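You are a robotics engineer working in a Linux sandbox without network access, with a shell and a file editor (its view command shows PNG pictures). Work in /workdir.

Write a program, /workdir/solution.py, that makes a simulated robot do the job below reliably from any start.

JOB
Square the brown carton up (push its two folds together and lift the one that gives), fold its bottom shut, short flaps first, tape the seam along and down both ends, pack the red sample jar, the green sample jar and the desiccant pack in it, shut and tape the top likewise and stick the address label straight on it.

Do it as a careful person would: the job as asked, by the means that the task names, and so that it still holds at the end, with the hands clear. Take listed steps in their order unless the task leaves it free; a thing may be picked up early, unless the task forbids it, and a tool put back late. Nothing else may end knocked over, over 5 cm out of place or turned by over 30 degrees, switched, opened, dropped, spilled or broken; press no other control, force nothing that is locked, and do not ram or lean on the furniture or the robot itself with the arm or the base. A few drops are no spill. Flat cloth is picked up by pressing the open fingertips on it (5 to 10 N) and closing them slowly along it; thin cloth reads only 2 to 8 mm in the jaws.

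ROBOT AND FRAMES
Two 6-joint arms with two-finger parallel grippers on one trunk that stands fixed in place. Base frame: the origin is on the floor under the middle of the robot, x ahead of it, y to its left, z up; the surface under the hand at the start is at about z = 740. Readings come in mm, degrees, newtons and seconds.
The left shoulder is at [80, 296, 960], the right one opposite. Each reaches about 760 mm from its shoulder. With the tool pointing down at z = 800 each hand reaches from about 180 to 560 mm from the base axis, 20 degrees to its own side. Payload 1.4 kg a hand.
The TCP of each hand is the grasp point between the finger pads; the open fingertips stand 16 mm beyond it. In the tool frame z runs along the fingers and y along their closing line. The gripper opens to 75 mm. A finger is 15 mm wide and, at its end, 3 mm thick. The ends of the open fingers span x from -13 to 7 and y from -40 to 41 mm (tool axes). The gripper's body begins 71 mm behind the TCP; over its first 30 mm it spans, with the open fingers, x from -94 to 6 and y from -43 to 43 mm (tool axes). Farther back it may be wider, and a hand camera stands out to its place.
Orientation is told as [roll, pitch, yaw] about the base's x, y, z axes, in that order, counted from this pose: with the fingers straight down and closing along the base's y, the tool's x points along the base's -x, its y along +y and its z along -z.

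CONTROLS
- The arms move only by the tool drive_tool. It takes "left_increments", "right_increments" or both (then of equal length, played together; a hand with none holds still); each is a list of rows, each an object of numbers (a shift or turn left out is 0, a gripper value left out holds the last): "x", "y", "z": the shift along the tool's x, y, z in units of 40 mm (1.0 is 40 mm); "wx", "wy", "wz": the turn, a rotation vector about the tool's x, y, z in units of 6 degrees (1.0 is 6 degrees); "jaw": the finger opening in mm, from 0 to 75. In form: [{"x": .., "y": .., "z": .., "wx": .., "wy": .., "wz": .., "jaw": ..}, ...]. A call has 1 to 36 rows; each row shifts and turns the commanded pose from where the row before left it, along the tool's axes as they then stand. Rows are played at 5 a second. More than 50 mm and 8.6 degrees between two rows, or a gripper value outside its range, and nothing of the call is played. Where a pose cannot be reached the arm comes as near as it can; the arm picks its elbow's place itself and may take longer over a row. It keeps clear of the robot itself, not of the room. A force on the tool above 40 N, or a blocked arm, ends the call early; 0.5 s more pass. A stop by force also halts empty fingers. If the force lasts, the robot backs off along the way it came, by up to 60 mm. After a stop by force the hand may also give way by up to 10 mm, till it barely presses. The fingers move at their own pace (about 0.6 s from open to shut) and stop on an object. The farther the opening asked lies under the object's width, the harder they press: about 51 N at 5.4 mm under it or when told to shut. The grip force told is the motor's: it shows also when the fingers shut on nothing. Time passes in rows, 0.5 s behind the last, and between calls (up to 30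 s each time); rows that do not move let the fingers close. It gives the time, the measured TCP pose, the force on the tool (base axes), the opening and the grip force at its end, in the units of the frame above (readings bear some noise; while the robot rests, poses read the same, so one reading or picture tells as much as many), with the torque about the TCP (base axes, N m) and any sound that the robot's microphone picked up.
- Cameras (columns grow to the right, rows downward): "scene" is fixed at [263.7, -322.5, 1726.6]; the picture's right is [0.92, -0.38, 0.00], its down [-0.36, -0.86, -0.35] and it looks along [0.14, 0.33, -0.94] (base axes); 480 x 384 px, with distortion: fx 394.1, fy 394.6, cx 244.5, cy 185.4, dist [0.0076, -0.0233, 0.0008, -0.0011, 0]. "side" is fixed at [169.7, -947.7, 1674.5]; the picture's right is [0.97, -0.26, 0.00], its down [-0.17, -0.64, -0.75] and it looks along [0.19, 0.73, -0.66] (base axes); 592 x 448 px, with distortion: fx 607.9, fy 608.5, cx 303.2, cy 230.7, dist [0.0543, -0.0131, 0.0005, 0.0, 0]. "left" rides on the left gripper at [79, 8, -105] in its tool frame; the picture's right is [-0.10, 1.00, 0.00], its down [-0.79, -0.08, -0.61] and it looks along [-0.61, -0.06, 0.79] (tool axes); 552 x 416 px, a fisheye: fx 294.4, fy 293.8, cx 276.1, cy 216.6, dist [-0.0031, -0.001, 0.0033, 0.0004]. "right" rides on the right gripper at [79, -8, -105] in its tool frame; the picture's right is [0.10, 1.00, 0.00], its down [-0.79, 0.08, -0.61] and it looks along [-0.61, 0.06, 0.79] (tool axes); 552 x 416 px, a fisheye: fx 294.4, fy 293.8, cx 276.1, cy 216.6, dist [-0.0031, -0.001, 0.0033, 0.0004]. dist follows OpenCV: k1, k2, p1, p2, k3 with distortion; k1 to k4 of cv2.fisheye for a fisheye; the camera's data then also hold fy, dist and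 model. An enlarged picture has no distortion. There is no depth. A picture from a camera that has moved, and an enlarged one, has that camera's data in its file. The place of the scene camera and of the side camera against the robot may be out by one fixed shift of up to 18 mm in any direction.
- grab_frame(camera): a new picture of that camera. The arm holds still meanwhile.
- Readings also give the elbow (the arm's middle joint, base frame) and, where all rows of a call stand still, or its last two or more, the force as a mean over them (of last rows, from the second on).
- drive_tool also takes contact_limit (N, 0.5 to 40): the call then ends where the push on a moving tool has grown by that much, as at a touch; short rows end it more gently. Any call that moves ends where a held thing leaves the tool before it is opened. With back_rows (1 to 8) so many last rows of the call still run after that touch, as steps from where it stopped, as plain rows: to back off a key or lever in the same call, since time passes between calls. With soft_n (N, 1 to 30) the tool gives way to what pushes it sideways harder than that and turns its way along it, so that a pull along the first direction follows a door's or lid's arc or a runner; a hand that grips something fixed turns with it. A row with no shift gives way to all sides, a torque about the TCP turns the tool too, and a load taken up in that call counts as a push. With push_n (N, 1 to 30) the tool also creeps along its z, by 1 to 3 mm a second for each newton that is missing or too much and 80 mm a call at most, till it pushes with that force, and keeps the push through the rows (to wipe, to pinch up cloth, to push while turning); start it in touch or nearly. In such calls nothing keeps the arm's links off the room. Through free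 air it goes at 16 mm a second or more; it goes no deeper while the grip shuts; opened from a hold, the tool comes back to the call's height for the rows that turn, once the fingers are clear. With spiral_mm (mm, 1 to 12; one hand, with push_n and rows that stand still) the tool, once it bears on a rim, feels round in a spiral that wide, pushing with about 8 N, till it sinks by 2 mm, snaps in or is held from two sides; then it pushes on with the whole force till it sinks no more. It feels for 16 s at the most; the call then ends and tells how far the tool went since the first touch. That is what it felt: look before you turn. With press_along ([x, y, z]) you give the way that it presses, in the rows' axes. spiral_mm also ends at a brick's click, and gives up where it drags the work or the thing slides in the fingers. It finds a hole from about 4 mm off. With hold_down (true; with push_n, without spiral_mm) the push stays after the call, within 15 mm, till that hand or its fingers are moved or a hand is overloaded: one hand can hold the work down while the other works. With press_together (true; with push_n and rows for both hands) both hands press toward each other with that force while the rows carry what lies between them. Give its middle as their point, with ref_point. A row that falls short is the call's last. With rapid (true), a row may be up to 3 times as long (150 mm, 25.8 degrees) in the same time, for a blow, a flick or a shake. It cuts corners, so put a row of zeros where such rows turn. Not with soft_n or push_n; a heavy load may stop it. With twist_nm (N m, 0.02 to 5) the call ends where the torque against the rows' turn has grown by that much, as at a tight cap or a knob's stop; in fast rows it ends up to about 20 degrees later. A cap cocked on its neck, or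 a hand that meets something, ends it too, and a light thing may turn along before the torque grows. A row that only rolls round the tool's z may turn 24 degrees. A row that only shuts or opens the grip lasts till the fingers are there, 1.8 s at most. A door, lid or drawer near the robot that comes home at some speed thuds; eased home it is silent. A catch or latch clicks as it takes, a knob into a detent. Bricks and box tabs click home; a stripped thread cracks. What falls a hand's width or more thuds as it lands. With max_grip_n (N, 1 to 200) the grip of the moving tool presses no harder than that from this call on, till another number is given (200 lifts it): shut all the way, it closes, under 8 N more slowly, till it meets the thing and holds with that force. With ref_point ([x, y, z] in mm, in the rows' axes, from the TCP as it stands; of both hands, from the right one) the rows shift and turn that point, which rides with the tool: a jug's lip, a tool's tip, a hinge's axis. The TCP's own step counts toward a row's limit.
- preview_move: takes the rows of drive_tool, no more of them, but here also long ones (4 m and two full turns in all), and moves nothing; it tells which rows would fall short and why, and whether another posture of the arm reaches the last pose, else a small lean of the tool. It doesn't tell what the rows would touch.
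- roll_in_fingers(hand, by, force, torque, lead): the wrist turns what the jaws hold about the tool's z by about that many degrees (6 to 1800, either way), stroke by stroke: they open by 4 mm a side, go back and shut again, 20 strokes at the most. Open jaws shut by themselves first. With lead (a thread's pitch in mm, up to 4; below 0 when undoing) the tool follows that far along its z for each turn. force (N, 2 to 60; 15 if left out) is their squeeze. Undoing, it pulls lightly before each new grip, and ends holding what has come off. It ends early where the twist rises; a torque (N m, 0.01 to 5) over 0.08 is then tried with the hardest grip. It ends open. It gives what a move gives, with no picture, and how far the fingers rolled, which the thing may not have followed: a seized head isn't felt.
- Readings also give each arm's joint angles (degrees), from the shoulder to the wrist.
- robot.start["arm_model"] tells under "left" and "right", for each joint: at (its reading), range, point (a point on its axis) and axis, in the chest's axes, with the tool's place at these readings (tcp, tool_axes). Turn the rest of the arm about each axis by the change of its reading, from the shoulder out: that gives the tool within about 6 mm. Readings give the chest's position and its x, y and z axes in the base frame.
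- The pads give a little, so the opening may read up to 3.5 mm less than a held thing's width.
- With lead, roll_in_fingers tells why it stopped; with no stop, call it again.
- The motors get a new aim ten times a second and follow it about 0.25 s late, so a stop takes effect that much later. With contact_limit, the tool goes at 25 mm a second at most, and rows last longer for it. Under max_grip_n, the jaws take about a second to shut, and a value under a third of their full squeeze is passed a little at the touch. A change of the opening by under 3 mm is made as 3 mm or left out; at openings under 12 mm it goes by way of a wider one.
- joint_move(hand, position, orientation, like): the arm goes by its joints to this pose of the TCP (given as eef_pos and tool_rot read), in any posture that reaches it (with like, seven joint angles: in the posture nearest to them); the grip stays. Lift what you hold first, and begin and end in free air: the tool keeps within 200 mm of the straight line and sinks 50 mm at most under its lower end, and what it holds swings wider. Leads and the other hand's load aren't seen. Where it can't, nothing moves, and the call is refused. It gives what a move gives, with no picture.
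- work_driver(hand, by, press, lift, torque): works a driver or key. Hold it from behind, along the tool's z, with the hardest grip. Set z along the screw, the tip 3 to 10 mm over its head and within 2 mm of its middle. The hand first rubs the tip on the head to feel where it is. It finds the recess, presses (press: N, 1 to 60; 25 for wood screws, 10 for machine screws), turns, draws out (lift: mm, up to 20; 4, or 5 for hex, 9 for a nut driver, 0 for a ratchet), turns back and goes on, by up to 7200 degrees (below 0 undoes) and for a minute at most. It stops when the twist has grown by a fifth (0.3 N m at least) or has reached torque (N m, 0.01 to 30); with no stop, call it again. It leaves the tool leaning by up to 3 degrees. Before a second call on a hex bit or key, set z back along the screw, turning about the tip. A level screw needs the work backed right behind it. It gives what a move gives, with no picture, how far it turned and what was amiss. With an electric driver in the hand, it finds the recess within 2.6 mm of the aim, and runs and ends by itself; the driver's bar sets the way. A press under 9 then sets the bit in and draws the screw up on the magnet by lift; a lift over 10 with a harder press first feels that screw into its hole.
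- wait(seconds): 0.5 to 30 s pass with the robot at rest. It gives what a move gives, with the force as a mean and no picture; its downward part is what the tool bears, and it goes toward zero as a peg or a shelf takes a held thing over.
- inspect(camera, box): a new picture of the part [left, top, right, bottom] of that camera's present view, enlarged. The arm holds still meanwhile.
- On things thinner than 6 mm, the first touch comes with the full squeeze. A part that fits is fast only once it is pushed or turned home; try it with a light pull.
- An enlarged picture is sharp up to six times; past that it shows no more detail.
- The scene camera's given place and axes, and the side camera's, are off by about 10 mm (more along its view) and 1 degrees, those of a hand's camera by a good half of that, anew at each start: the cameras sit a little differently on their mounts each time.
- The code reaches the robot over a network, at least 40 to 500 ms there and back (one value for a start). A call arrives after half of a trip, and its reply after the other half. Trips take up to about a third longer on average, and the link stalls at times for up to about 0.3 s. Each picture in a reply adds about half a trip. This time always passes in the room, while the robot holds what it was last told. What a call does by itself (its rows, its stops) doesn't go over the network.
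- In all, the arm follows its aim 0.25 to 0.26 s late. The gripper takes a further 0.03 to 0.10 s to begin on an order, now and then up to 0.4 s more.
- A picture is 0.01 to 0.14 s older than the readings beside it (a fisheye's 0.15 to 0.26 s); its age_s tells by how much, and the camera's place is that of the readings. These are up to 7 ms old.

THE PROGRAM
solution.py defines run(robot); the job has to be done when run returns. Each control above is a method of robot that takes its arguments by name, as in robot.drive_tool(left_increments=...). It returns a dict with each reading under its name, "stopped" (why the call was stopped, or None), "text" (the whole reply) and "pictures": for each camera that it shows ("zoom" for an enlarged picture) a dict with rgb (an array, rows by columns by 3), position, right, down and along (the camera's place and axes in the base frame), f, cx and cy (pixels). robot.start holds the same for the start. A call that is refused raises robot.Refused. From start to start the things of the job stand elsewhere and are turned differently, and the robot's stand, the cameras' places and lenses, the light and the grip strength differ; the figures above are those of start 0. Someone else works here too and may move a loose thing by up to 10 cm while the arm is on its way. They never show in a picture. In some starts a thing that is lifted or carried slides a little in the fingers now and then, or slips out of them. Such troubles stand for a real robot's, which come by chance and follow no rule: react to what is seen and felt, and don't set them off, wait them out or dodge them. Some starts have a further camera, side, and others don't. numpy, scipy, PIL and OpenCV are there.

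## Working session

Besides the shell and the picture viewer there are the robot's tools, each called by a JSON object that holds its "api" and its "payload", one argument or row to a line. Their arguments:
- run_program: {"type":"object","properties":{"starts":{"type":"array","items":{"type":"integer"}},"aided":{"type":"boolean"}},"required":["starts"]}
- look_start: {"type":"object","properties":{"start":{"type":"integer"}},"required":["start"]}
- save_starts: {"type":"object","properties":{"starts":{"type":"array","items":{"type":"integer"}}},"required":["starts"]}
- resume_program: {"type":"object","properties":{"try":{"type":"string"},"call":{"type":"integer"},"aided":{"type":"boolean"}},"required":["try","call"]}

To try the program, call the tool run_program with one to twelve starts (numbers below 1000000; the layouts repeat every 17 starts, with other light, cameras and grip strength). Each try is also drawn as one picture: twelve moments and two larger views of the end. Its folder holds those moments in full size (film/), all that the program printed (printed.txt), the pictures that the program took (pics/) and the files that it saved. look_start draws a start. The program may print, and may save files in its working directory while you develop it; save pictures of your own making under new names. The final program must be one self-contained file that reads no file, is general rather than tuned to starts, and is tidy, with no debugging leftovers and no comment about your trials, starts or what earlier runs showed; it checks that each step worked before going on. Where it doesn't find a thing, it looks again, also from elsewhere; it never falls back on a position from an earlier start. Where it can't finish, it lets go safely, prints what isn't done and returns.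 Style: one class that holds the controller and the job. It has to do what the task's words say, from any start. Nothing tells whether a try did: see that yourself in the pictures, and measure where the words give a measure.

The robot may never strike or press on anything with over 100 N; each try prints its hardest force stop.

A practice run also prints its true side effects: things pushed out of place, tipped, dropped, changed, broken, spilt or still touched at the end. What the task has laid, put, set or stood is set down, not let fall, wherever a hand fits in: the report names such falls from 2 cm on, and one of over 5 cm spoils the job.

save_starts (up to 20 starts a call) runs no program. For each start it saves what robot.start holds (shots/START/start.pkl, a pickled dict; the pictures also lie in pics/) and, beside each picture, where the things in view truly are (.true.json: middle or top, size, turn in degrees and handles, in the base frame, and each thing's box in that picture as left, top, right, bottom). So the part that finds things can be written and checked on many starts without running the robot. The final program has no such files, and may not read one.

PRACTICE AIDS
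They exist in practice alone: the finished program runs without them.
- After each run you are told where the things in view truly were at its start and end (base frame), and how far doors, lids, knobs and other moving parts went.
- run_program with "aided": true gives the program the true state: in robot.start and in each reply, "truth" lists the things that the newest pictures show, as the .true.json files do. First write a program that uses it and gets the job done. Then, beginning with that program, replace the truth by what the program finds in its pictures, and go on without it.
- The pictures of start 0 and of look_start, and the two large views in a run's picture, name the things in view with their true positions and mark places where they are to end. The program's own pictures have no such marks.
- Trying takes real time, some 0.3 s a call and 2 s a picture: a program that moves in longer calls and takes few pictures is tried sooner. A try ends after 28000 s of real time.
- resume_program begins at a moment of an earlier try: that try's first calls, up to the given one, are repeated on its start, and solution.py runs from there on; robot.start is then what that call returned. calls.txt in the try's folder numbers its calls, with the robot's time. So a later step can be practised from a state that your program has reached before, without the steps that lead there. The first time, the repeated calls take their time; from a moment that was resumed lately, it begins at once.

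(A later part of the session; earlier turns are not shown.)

```bash
cd /workdir && wc -l src/*.py && ls dev | head -100
```

```text
  277 src/a_head.py
  280 src/b_arm.py
  432 src/c_see.py
  216 src/d_erect.py
  324 src/e_close.py
   97 src/f_fill.py
   84 src/g_label.py
   89 src/h_job.py
    5 src/z_tail.py
 1804 total
__pycache__
build.sh
col.py
dry.py
dryall.sh
ed.py
fake.py
full.py
go.sh
guns.pkl
hz.py
job.py
kin.py
lab.py
layouts.pkl
look.py
mont.py
ov.py
packer.py
pairs.pkl
plan.py
remeasure.py
rig.py
see.py
show.sh
src_088
stub.sh
vis.py
```

```bash
cd /workdir && cat src/a_head.py src/b_arm.py
```

```text
"""Erect, pack, tape and label a carton with two soft-jointed arms.

Lengths are in mm, angles in degrees, forces in N, all in the base frame.  A waypoint is
(position, axes, wrench): where the tool is to stand and what it is to exert there.  The joints
are springs, so a wrench is made by commanding them past the waypoint.  A set of boxes is
(centres, axes, half sizes).
"""
import warnings
from collections import Counter
from contextlib import suppress
from functools import partial
from itertools import combinations, product

import cv2
import numpy as np
from scipy.ndimage import map_coordinates
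from scipy.sparse.csgraph import dijkstra
from scipy.spatial.distance import cdist
from scipy.spatial.transform import Rotation

LEFT, RIGHT = HANDS = ('left', 'right')
LYING, INVERTED, ON_END, UPRIGHT = 'lying', 'inverted', 'on end', 'upright'
HINGE = {INVERTED: 181.5, ON_END: 150, UPRIGHT: 104.4}
GOODS = 'red', 'green', 'pack'
TAPING = -35
SLOTS = {'red': (TAPING, 72, 45), 'green': (TAPING, 15, 10), 'pack': (90, 62, 30)}
OTHER = {LEFT: RIGHT, RIGHT: LEFT}
SIDE = {LEFT: 1, RIGHT: -1}
SHOULDER = {hand: np.array([60, 300. * SIDE[hand], 960]) for hand in HANDS}
JOINT_LOW = np.array([-148., -88, 2, -88, 2, -118])
JOINT_HIGH = np.array([173., 118, 175, 88, 178, 118])
STIFFNESS = np.array([80., 80, 80, 10, 10, 10])
FLEX = .085
SAG = np.array([0, 2.5, -1, 5.5, 1.5, 0]) / 1000
DOWN = np.diag([-1., 1, -1])
EX, EY, EZ = np.eye(3)
TIP, OUTER = np.array([-3., 0, 16]), np.array([-3., -37.5, 16])
PARKED = {LEFT: np.array([-25., -4, 106, 66, 34, -79]), RIGHT: np.array([-33., -39, 104, 70, 36, 61])}
LOOKOUT = np.array([-32., 42, 49, 71, 32, -101])
BALL = 42
STAND = (np.array([(35., 0, 660), (-55, 0, 1000), (-55, 0, 1600)]), np.array([np.eye(3)] * 3),
         np.array([(125., 450, 200), (35, 35, 400), (130, 170, 250)]))
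TABLE = 740.
CARD = 3.4
LENS = np.array([79., 0, -105])
CORNERS = np.array(list(product((-1, 1), repeat=3)))


def require(condition, otherwise):
    if not condition:
        raise RuntimeError(otherwise)


def vec(*values):
    return np.array(values, float)


def cs(angle):
    return np.cos(np.radians(angle)), np.sin(np.radians(angle))


def rx(angle):
    c, s = cs(angle)
    return np.array([[1, 0, 0], [0, c, -s], [0, s, c]])


def ry(angle):
    c, s = cs(angle)
    return np.array([[c, 0, s], [0, 1, 0], [-s, 0, c]])


def rz(angle):
    c, s = cs(angle)
    return np.array([[c, -s, 0], [s, c, 0], [0, 0, 1]])


def turned(rotvec):
    return Rotation.from_rotvec(np.radians(rotvec)).as_matrix()


def rotvec(axes):
    return np.degrees(Rotation.from_matrix(axes).as_rotvec())


def norm(v):
    return np.linalg.norm(v, axis=-1)


def wrap(angle, period=360):
    return (angle + period / 2) % period - period / 2


def aim(heading, pitch, roll=0):
    """Tool axes that point along a heading, pitched up from straight down."""
    return rz(heading) @ ry(-pitch) @ DOWN @ rz(roll)


def way(point, axes, force=(0, 0, 0), at=TIP, torque=(0, 0, 0)):
    """Waypoint that puts the tool's point `at` on `point` and exerts `force` there."""
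    arm = axes @ at
    return point - arm, axes, np.r_[force, np.cross(arm / 1000, force) + torque]


def spot(place, point):
    """A point given in the frame of a place (x, y, heading) on the table."""
    return vec(*place[:2], TABLE) + np.asarray(point) @ rz(place[2]).T


def moved(place, x, y, turn=0):
    return vec(*spot(place, (x, y, 0))[:2], place[2] + turn)


def local(place, point, axes, force=(0, 0, 0), at=TIP, torque=(0, 0, 0)):
    """A waypoint given in the frame of a place."""
    turn = rz(place[2])
    return way(spot(place, point), turn @ axes, turn @ force, at, turn @ torque)


def shifted(waypoint, shift):
    return (waypoint[0] + shift, *waypoint[1:])


def both(*moments):
    """Each hand's path from a series of moments, which give each hand a waypoint."""
    return {hand: [moment[hand] for moment in moments] for hand in moments[0]}


def box(centre, heading, half):
    return vec(centre), rz(heading)[None], vec(half)


def joined(sets):
    return tuple(map(np.concatenate, zip(*sets)))


def corners(boxes):
    return boxes[0][:, None] + (CORNERS * boxes[2][:, None]) @ boxes[1].transpose(0, 2, 1)


def drum(x, y, radius, low, high):
    return np.array([(x + radius * cs(a)[0], y + radius * cs(a)[1], z) for a in range(0, 360, 12) for z in (low, high)])


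def forward(hand, q):
    """Tool position and axes, and the joints' places and axes."""
    g = -SIDE[hand]
    base = rz(g * q[0])
    shoulder = SHOULDER[hand] + base[:, 0] * 20
    elbow = shoulder + base @ ry(q[1]) @ (0, 0, 264)
    wrist = elbow + base @ ry(q[1] + q[2]) @ (-60, 0, 245)
    bent = base @ ry(q[1] + q[2] + q[3])
    neck = wrist + bent[:, 2] * 74
    axes = bent @ rx(g * (q[4] - 90)) @ rz(g * q[5])
    places = np.array([SHOULDER[hand], shoulder, elbow, wrist, neck, neck])
    pins = np.array([g * EZ, base[:, 1], base[:, 1], base[:, 1], g * bent[:, 0], g * axes[:, 2]])
    return neck + axes @ (44, 0, 166.3), axes, places, pins


def inverse(hand, position, axes):
    """Joint angles for a tool pose, and how many mm of reach are left."""
    g = -SIDE[hand]
    neck = position - axes @ (44, 0, 166.3) - SHOULDER[hand]
    heading = np.degrees(np.arctan2(neck[1], neck[0]))
    local = rz(-heading) @ axes
    pitch = (np.degrees(np.arctan2(local[0, 2], local[2, 2])) + 60) % 360 - 60
    sway = -np.degrees(np.arcsin(np.clip(local[1, 2], -1, 1)))
    rest = (ry(pitch) @ rx(sway)).T @ local
    out, up = np.hypot(*neck[:2]) - 20 - 74 * cs(pitch)[1], neck[2] - 74 * cs(pitch)[0]
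    span, fore = np.hypot(out, up), np.hypot(245, 60)
    bend = np.arccos(np.clip((span ** 2 - 264 ** 2 - fore ** 2) / (2 * 264 * fore), -1, 1))
    lift = np.degrees(np.arctan2(out, up) - np.arctan2(fore * np.sin(bend), 264 + fore * np.cos(bend)))
    elbow = np.degrees(bend + np.arctan2(60, 245))
    roll = np.degrees(np.arctan2(rest[1, 0], rest[0, 0]))
    return vec(g * heading, lift, elbow, pitch - lift - elbow, 90 + g * sway, g * roll), 264 + fore - span


def yielding(hand, q, wrench=np.zeros(6)):
    """Degrees by which the links sag under the hand's weight, and by which the joints give under a wrench."""
    position, axes, places, pins = forward(hand, q)
    levers = np.cross(pins, position - places)
    sag = -SAG * (levers - np.cross(pins, axes @ (36, 0, 100)))[:, 2]
    return sag, np.degrees((levers @ wrench[:3] / 1000 + pins @ wrench[3:]) / STIFFNESS) * (1 + FLEX)


def panels(centre, axes, shear, flaps):
    """The carton's twelve boards.  Its x runs along the seam and its z along the tube;
    flaps[end][wall] counts the walls at -y, +x, +y, -x, and end 1 is at +z."""
    slant = vec(-cs(shear)[0], cs(shear)[1], 0) * 80
    corners = [-115 * EX - slant, 115 * EX - slant, 115 * EX + slant, -115 * EX + slant]
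    boards = []
    for k in range(4):
        a, b = corners[k], corners[(k + 1) % 4]
        length, middle, rise = norm(b - a), (a + b) / 2, (50.5, 47)[k % 2]
        along = (b - a) / length
        out = vec(along[1], -along[0], 0)
        boards.append((middle + out * CARD / 2, np.c_[along, out, EZ], (length / 2, CARD / 2, rise)))
        for end, z in enumerate((-EZ, EZ)):
            c, s = cs(flaps[end][k])
            free, face = z * c - out * s, out * c + z * s
            boards.append((middle + z * rise + free * 40 + face * CARD / 2, np.c_[along, face, free],
                           (length / 2 - 3, CARD / 2, 40)))
    centres, frames, halves = map(np.array, zip(*boards))
    return centre + centres @ axes.T, axes @ frames, halves


def distance(points, boxes):
    """Signed distance from each point to the nearest box."""
    over = abs((points[None] - boxes[0][:, None]) @ boxes[1]) - boxes[2][:, None]
    return (norm(np.maximum(over, 0)) + np.minimum(over.max(2), 0)).min(0)


def off_line(points, a, b):
    """Least distance of the points from a line segment."""
    share = np.clip((points - a) @ (b - a) / ((b - a) @ (b - a)), 0, 1)
    return norm(points - a - share[:, None] * (b - a)).min()


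def cast(boxes, eye, rays):
    """How many ray lengths from the eye each ray meets its first box, and which."""
    origin = np.einsum('bi,bij->bj', eye - boxes[0], boxes[1])[:, None]
    local = rays @ boxes[1] + 1e-12
    a, b = (-boxes[2][:, None] - origin) / local, (boxes[2][:, None] - origin) / local
    enter, leave = np.minimum(a, b).max(2), np.maximum(a, b).min(2)
    hits = np.where((enter <= leave) & (enter > 0), enter, np.inf)
    return hits.min(0), hits.argmin(0)


def project(camera, points):
    local = (points - camera['position']) @ camera['axes']
    k = camera.get('dist', np.zeros(5))
    if camera.get('model') == 'fisheye':
        radius = np.maximum(norm(local[..., :2]), 1e-9)
        t = np.arctan2(radius, local[..., 2])
        flat = local[..., :2] * (t * np.polyval([*k[::-1], 1], t * t) / radius)[..., None]
    else:
        flat = np.clip(local[..., :2] / np.maximum(local[..., 2:], 1), -1.5, 1.5)
        x, y = flat[..., 0], flat[..., 1]
        r2 = x * x + y * y
        skew = np.stack([2 * k[2] * x * y + k[3] * (r2 + 2 * x * x), k[2] * (r2 + 2 * y * y) + 2 * k[3] * x * y], -1)
        flat = flat * np.polyval([k[4], k[1], k[0], 1], r2)[..., None] + skew
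    return flat * (camera['f'], camera.get('fy', camera['f'])) + (camera['cx'], camera['cy'])


def sample(image, pixels):
    return map_coordinates(image, [pixels[..., 1], pixels[..., 0]], order=1, cval=np.nan)


def ramp(value, low, high):
    return np.clip((value - low) / (high - low), 0, 1)


def climb(score, x, steps, rounds=5):
    """Pattern search for the highest score."""
    x = vec(*x)
    best = score(x)
    for level in range(rounds):
        for _ in range(8):
            before = best
            for step in np.diag(steps) / 2 ** level:
                for trial in (x + step, x - step):
                    value = score(trial)
                    if value > best:
                        x, best = trial, value
                        break
            if best == before:
                break
    return x, best


ROLLER, BALANCE = vec(235.5, -32.5, 0), vec(115, 10, 0)
FORWARD = [(np.zeros(3), ry(-pitch) @ DOWN) for pitch in (25, 40)]
REVERSED = 35 * EX, rz(180) @ ry(22) @ DOWN
GUN = np.r_[drum(128, 26.5, 54, -29, 29), drum(235.5, -32.5, 12, -29, 29)[::5],
            [(x, y, z) for x, y in ((-60, 0), (100, -30), (160, -40), (200, -45), (225, -5)) for z in (-20, 20)]]
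ROLL = [(hue, drum(128, 26.5, radius, z, z)) for hue, radius, z in (('orange', 53, 53), ('dark', 37, 54), ('blue', 35.2, 54.5))]
SOLIDS = {'red': [('red', drum(0, 0, 25, 0, 40))], 'green': [('green', drum(0, 0, 25, 0, 40))],
          'gun': [('blue', CORNERS * (62, 11, 14) + (3, -2, 29)), *ROLL]}
class Packer:
    """The arm controller, the vision and the job."""

    def __init__(self, robot):
        self.robot = robot
        self.reading = robot.start
        self.given = {name: {k: v for k, v in picture.items() if k != 'rgb'} | {'size': picture['rgb'].shape[1::-1]}
                      for name, picture in robot.start['pictures'].items()}
        self.offset = {hand: np.zeros(6) for hand in HANDS}
        self.base = {hand: (SHOULDER[hand], np.eye(3)) for hand in HANDS}
        self.mount = {name: np.zeros(6) for name in (*HANDS, 'scene')}
        self.jaw = {hand: robot.start[hand + '_grip_width'] for hand in HANDS}
        self.load = {hand: np.zeros((0, 3)) for hand in HANDS}
        self.things = {'anything': box((500, 0, TABLE), 0, (400, 700, 80)),
                       'wall': box((400, 700, 1000), 0, (600, 130, 600))}
        self.place, self.held, self.grasp, self.gun_home = {}, None, None, None
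        self.stance, self.carton, self.rival = LYING, None, None
        self.strength, self.packed, self.stroked, self.taped, self.labelled = 25, [], False, set(), None
        self.tries = Counter()
        self.cameras, self.clouds = [], {}
        self.random = np.random.default_rng(0)
        self.command, self.target = {}, {}
        self.resync()

    # ---- readings and motion

    def joints(self, hand):
        return np.delete(vec(*self.reading[hand + '_joint angles']), 2)

    def pose(self, hand, q=None):
        """Where the tool truly stands at these joint readings, or now."""
        if q is None:
            q = self.joints(hand) + FLEX * (self.joints(hand) - self.command[hand])
        q = q + self.offset[hand]
        position, axes = forward(hand, q + yielding(hand, q)[0])[:2]
        origin, tilt = self.base[hand]
        return origin + tilt @ (position - SHOULDER[hand]), tilt @ axes

    def point(self, hand, at=TIP):
        position, axes = self.pose(hand)
        return position + axes @ at

    def width(self, hand):
        return self.reading[hand + '_grip_width']

    def miss(self, hand):
        """How far the fingertips are from their waypoint."""
        return norm(self.point(hand) - self.target[hand][0] - self.target[hand][1] @ TIP)

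    def resync(self):
        """After a stop the commanded pose of both hands is the measured one."""
        for hand in HANDS:
            self.command[hand] = self.joints(hand)
            self.target[hand] = (*self.pose(hand), np.zeros(6))

    def solve(self, hand, waypoint):
        """Joint command for a waypoint, and its margin to the arm's limits."""
        position, axes, wrench = waypoint
        origin, tilt = self.base[hand]
        q, spare = inverse(hand, SHOULDER[hand] + (position - origin) @ tilt, tilt.T @ axes)
        sag, give = yielding(hand, q, wrench)
        q = q - sag - self.offset[hand]
        both = np.array([q, q + give])
        return q + give, min((both - JOINT_LOW).min(), (JOINT_HIGH - both).min(), both[:, 2].min() - 20, spare)

    def drive(self, **arguments):
        self.reading = self.robot.drive_tool(**arguments)
        if self.reading['stopped'] or 'out of reach' in self.reading['text']:
            self.resync()
            raise RuntimeError(self.reading['stopped'] or 'a move fell short')

    def play(self, paths, jaw=None):
        """Play equally long lists of joint commands."""
        jaw = jaw if isinstance(jaw, dict) else dict.fromkeys(paths, jaw)
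        for first in range(0, len(next(iter(paths.values()))), 36):
            arguments = {}
            for hand, path in paths.items():
                poses = [forward(hand, q)[:2] for q in (self.command[hand], *path[first:first + 36])]
                rows = [dict(zip(('x', 'y', 'z', 'wx', 'wy', 'wz'),
                                 np.r_[(b[0] - a[0]) @ a[1] / 40, rotvec(a[1].T @ b[1]) / 6].tolist()))
                        for a, b in zip(poses, poses[1:])]
                if jaw.get(hand) is not None:
                    self.jaw[hand] = rows[0]['jaw'] = float(jaw[hand])
                arguments[hand + '_increments'] = rows
                self.command[hand] = path[first:first + 36][-1]
            self.drive(**arguments)

    @staticmethod
    def rows_between(hand, q0, q1, step, turn):
        a, b = forward(hand, q0), forward(hand, q1)
        return max(norm(b[0] - a[0]) / step, norm(rotvec(a[1].T @ b[1])) / turn)

    def move(self, paths, step=15, turn=6, hold=0, jaw=None):
        """Take the hands together through their waypoints along straight lines."""
        paths = {hand: path if isinstance(path, list) else [path] for hand, path in paths.items()}
        commands = {hand: [] for hand in paths}
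        for leg in zip(*paths.values()):
            ends = {hand: (self.target[hand], end) for hand, end in zip(paths, leg)}
            count = 1 + int(max(max(norm(b[0] - a[0]) / step, norm(rotvec(a[1].T @ b[1])) / turn,
                                    self.rows_between(hand, self.solve(hand, a)[0], self.solve(hand, b)[0], 2 * step, 6))
                                for hand, (a, b) in ends.items()))
            for hand, (a, b) in ends.items():
                swing = rotvec(a[1].T @ b[1])
                for f in np.arange(1, count + 1) / count:
                    q, margin = self.solve(hand, (a[0] + (b[0] - a[0]) * f, a[1] @ turned(swing * f),
                                                  a[2] + (b[2] - a[2]) * f))
                    if margin < 0:
                        self.resync_targets()
                        raise RuntimeError(f'the {hand} hand cannot reach {b[0].round()}')
                    commands[hand].append(q)
                self.target[hand] = b
        self.play({hand: path + path[-1:] * hold for hand, path in commands.items()}, jaw)

    def resync_targets(self):
        for hand in HANDS:
            self.target[hand] = (*self.pose(hand, self.command[hand]), np.zeros(6))

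    def nudge(self, hand, shift, **options):
        """Move by a shift, and stop pushing."""
        self.move({hand: (self.target[hand][0] + shift, self.target[hand][1], np.zeros(6))}, **options)

    def grip(self, hand, opening, **options):
        self.jaw[hand] = opening
        self.drive(**{hand + '_increments': [{'jaw': float(opening)}] * 2}, **options)

    def release(self, hand, opening):
        self.grip(hand, opening, max_grip_n=200)
        self.load[hand], self.held = np.zeros((0, 3)), None

    def pinch_card(self, hand):
        self.grip(hand, 0)
        require(1.5 < self.width(hand) < 8, 'the flap is not in the fingers')

    # ---- clearance and routes

    def cloud(self, opening):
        """Points on the hand's surface, in the tool frame."""
        opening = 5 * round(opening / 5)
        if opening not in self.clouds:
            points = []
            for z in (16, 6, -6, -18, -32, -45, -58):
                heel = np.interp(-z, [-16, 8, 27, 38, 45], [-8, -33, -57, -79, -100])
                half = opening / 2 + np.interp(-z, [-16, 4, 25, 60], [3, 7, 25, 25])
                points += [(x, y, z) for x in np.linspace(heel, 2, 2 + int(-heel / 22))
                           for y in {half, -half, opening / 2, -opening / 2}]
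            points += [(x, y, z) for x in np.linspace(-94, 6, 6) for y in np.linspace(-48, 48, 5) for z in (-71, -101)]
            points += [(33 * cs(a)[0] - 44, 33 * cs(a)[1], z) for z in (-120, -145, -170) for a in range(0, 360, 45)]
            points += [(x, y, z) for x in (65, 95) for y in (-22, 22) for z in (-95, -125)]
            points += [(79 - 100 * f, 0, -115 - 20 * f) for f in np.linspace(0, 1, 6)]
            self.clouds[opening] = np.array(points)
        return self.clouds[opening]

    def body(self, hand, waypoint=None, q=None, opening=None):
        """Points on the hand, on its load and along the arm, and the hand's clearance to its own arm."""
        if q is None:
            q = self.joints(hand) if waypoint is None else self.solve(hand, (*waypoint[:2], np.zeros(6)))[0]
        position, axes = self.pose(hand, q)
        places = forward(hand, q + self.offset[hand])[2]
        cloud, load = (position + points @ axes.T
                       for points in (self.cloud(self.jaw[hand] if opening is None else opening), self.load[hand]))
        arm = [places[k] + (places[k + 1] - places[k]) * i / n for k, n in ((1, 5), (2, 6), (3, 2)) for i in range(n)]
        points = np.r_[cloud, load]
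        own = min(off_line(points, places[0] - 100 * EZ, places[0]) - 65, off_line(points, *places[1:3]) - 45)
        return cloud, load, np.array([*arm, places[4]]), own

    @staticmethod
    def apart(a, b):
        """Clearance between two bodies, less the margins that the robot itself insists on."""
        parts = product(zip(a, (7, -5, 66)), zip(b, (7, -5, 66)))
        return min(cdist(u, v).min(initial=np.inf) - r - s for (u, r), (v, s) in parts)

    @staticmethod
    def gaps(body, things):
        """Clearance of a body to the table, to the robot itself and to each thing."""
        points, radii = np.r_[body[:3]], np.repeat([0, 0, BALL], [len(part) for part in body[:3]])
        gaps = [(distance(points, thing) - radii).min() for thing in (STAND, *things)]
        return vec((points[:, 2] - radii).min() - TABLE, min(body[3], gaps[0]), *gaps[1:])

    def route(self, hand, goal, margin=25):
        """Joint waypoints of a free path; near its ends it may be as tight as they are."""
        other = joined(self.body(OTHER[hand], q=q)[:3] for q in (None, self.command[OTHER[hand]]))
        start, weight = self.command[hand], vec(8, 8, 6, 4, 3, 2)

        def gaps(q):
            body = self.body(hand, q=q)
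            return np.r_[self.gaps(body, self.things.values()), self.apart(body, other)]

        def free(q):
            lengths = norm((q - [start, goal]) * weight)
            if lengths.min() > 25 and ((q < JOINT_LOW + 2).any() or (q > JOINT_HIGH - 2).any() or q[2] < 20):
                return False
            return (gaps(q) >= np.minimum(margin, (ends - 3 + .1 * lengths[:, None]).min(0))).all()

        def clear(path):
            for a, b in zip(path, path[1:]):
                count = int(norm((b - a) * weight) / 20) + 1
                if not all(free(a + (b - a) * (i + 1) / count) for i in self.random.permutation(count)):
                    return False
            return True

        ends = np.array([gaps(start), gaps(goal)])
        if clear([start, goal]):
            return [start, goal]
        best, shortest = None, np.inf
        for k in range(2500):
            spread = self.random.uniform(30, 150 + k / 3) / weight / 2
            shares = ([self.random.random()], [.1, .9], [0, .5, 1])[k % 3 if k > 300 else k % 2]
            path = [start, *[start + (goal - start) * f + self.random.normal(size=6) * spread for f in shares], goal]
            length = norm(np.diff(path, axis=0) * weight).sum()
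            if length < shortest and all(map(free, path[1:-1])) and clear(path):
                best, shortest = path, length
            if best and k > 120:
                return best
        raise RuntimeError(f'no free way for the {hand} hand')

    def transit(self, hand, waypoint, jaw=None, step=40):
        """Go through free air to a waypoint."""
        goal, margin = self.solve(hand, waypoint)
        if margin < 0:
            raise RuntimeError(f'the {hand} hand cannot reach {waypoint[0].round()}')
        if jaw is not None:
            self.jaw[hand] = max(jaw, self.jaw[hand])
        path, commands = self.route(hand, goal), []
        for a, b in zip(path, path[1:]):
            probe = np.linspace(a, b, 13)
            count = 1 + int(12 * max(self.rows_between(hand, u, v, step, 8) for u, v in zip(probe, probe[1:])))
            commands += [*np.linspace(a, b, count + 1)[1:], b]
        self.target[hand] = waypoint
        self.play({hand: commands}, jaw)

    def room(self, paths, without=('carton',), opening=None, enough=-np.inf):
        """The least reach margin, in degrees, or half clearance along the hands' waypoints."""
        least = min(self.solve(hand, waypoint)[1] for hand, path in paths.items() for waypoint in path)
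        things = [boxes for name, boxes in self.things.items() if name not in without]
        for moment in zip(*paths.values()):
            if least < enough:
                break
            bodies = [self.body(hand, waypoint, opening=opening) for hand, waypoint in zip(paths, moment)]
            for body in bodies:
                gaps = self.gaps(body, things)
                least = min(least, gaps[1:].min() / 2, gaps[0] + 18)
            if len(bodies) == 2:
                least = min(least, self.apart(*bodies) / 2)
        return least

    def best(self, options, plan, good=8, least=0, **settings):
        """The first of the options whose plan has room enough, else the one with the most, else None."""
        best = None
        for option in options:
            room = self.room(plan(option), enough=least, **settings)
            if room > least:
                best, least = option, room
            if least >= good:
                break
        return best

    def choose(self, options, plan, **settings):
        option = self.best(options, plan, **settings)
        require(option is not None, 'no posture fits')
        return option

    def park(self, *hands):
        """Take the hands aside, to where their cameras watch the carton."""
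        for hand in hands or sorted(HANDS, key=lambda hand: -self.point(hand)[2]):
            if norm(self.command[hand] - PARKED[hand]) > 1:
                self.transit(hand, (*self.pose(hand, PARKED[hand]), np.zeros(6)))

    def approach(self, waypoints, jaw):
        """Bring the hands up to the carton, and make sure that it is still in its place."""
        for hand, waypoint in waypoints.items():
            self.transit(hand, waypoint, jaw[hand] if isinstance(jaw, dict) else jaw)
        self.glance(*waypoints)

    def anchor(self, hand):
        """Make the robot's own commanded pose equal to ours."""
        position, axes = forward(hand, self.command[hand])[:2]
        angles = Rotation.from_matrix(axes @ DOWN).as_euler('xyz', degrees=True)
        self.reading = self.robot.joint_move(hand=hand, position=position.tolist(), orientation=angles.tolist(),
                                             like=np.insert(self.command[hand], 2, 0).tolist())
```

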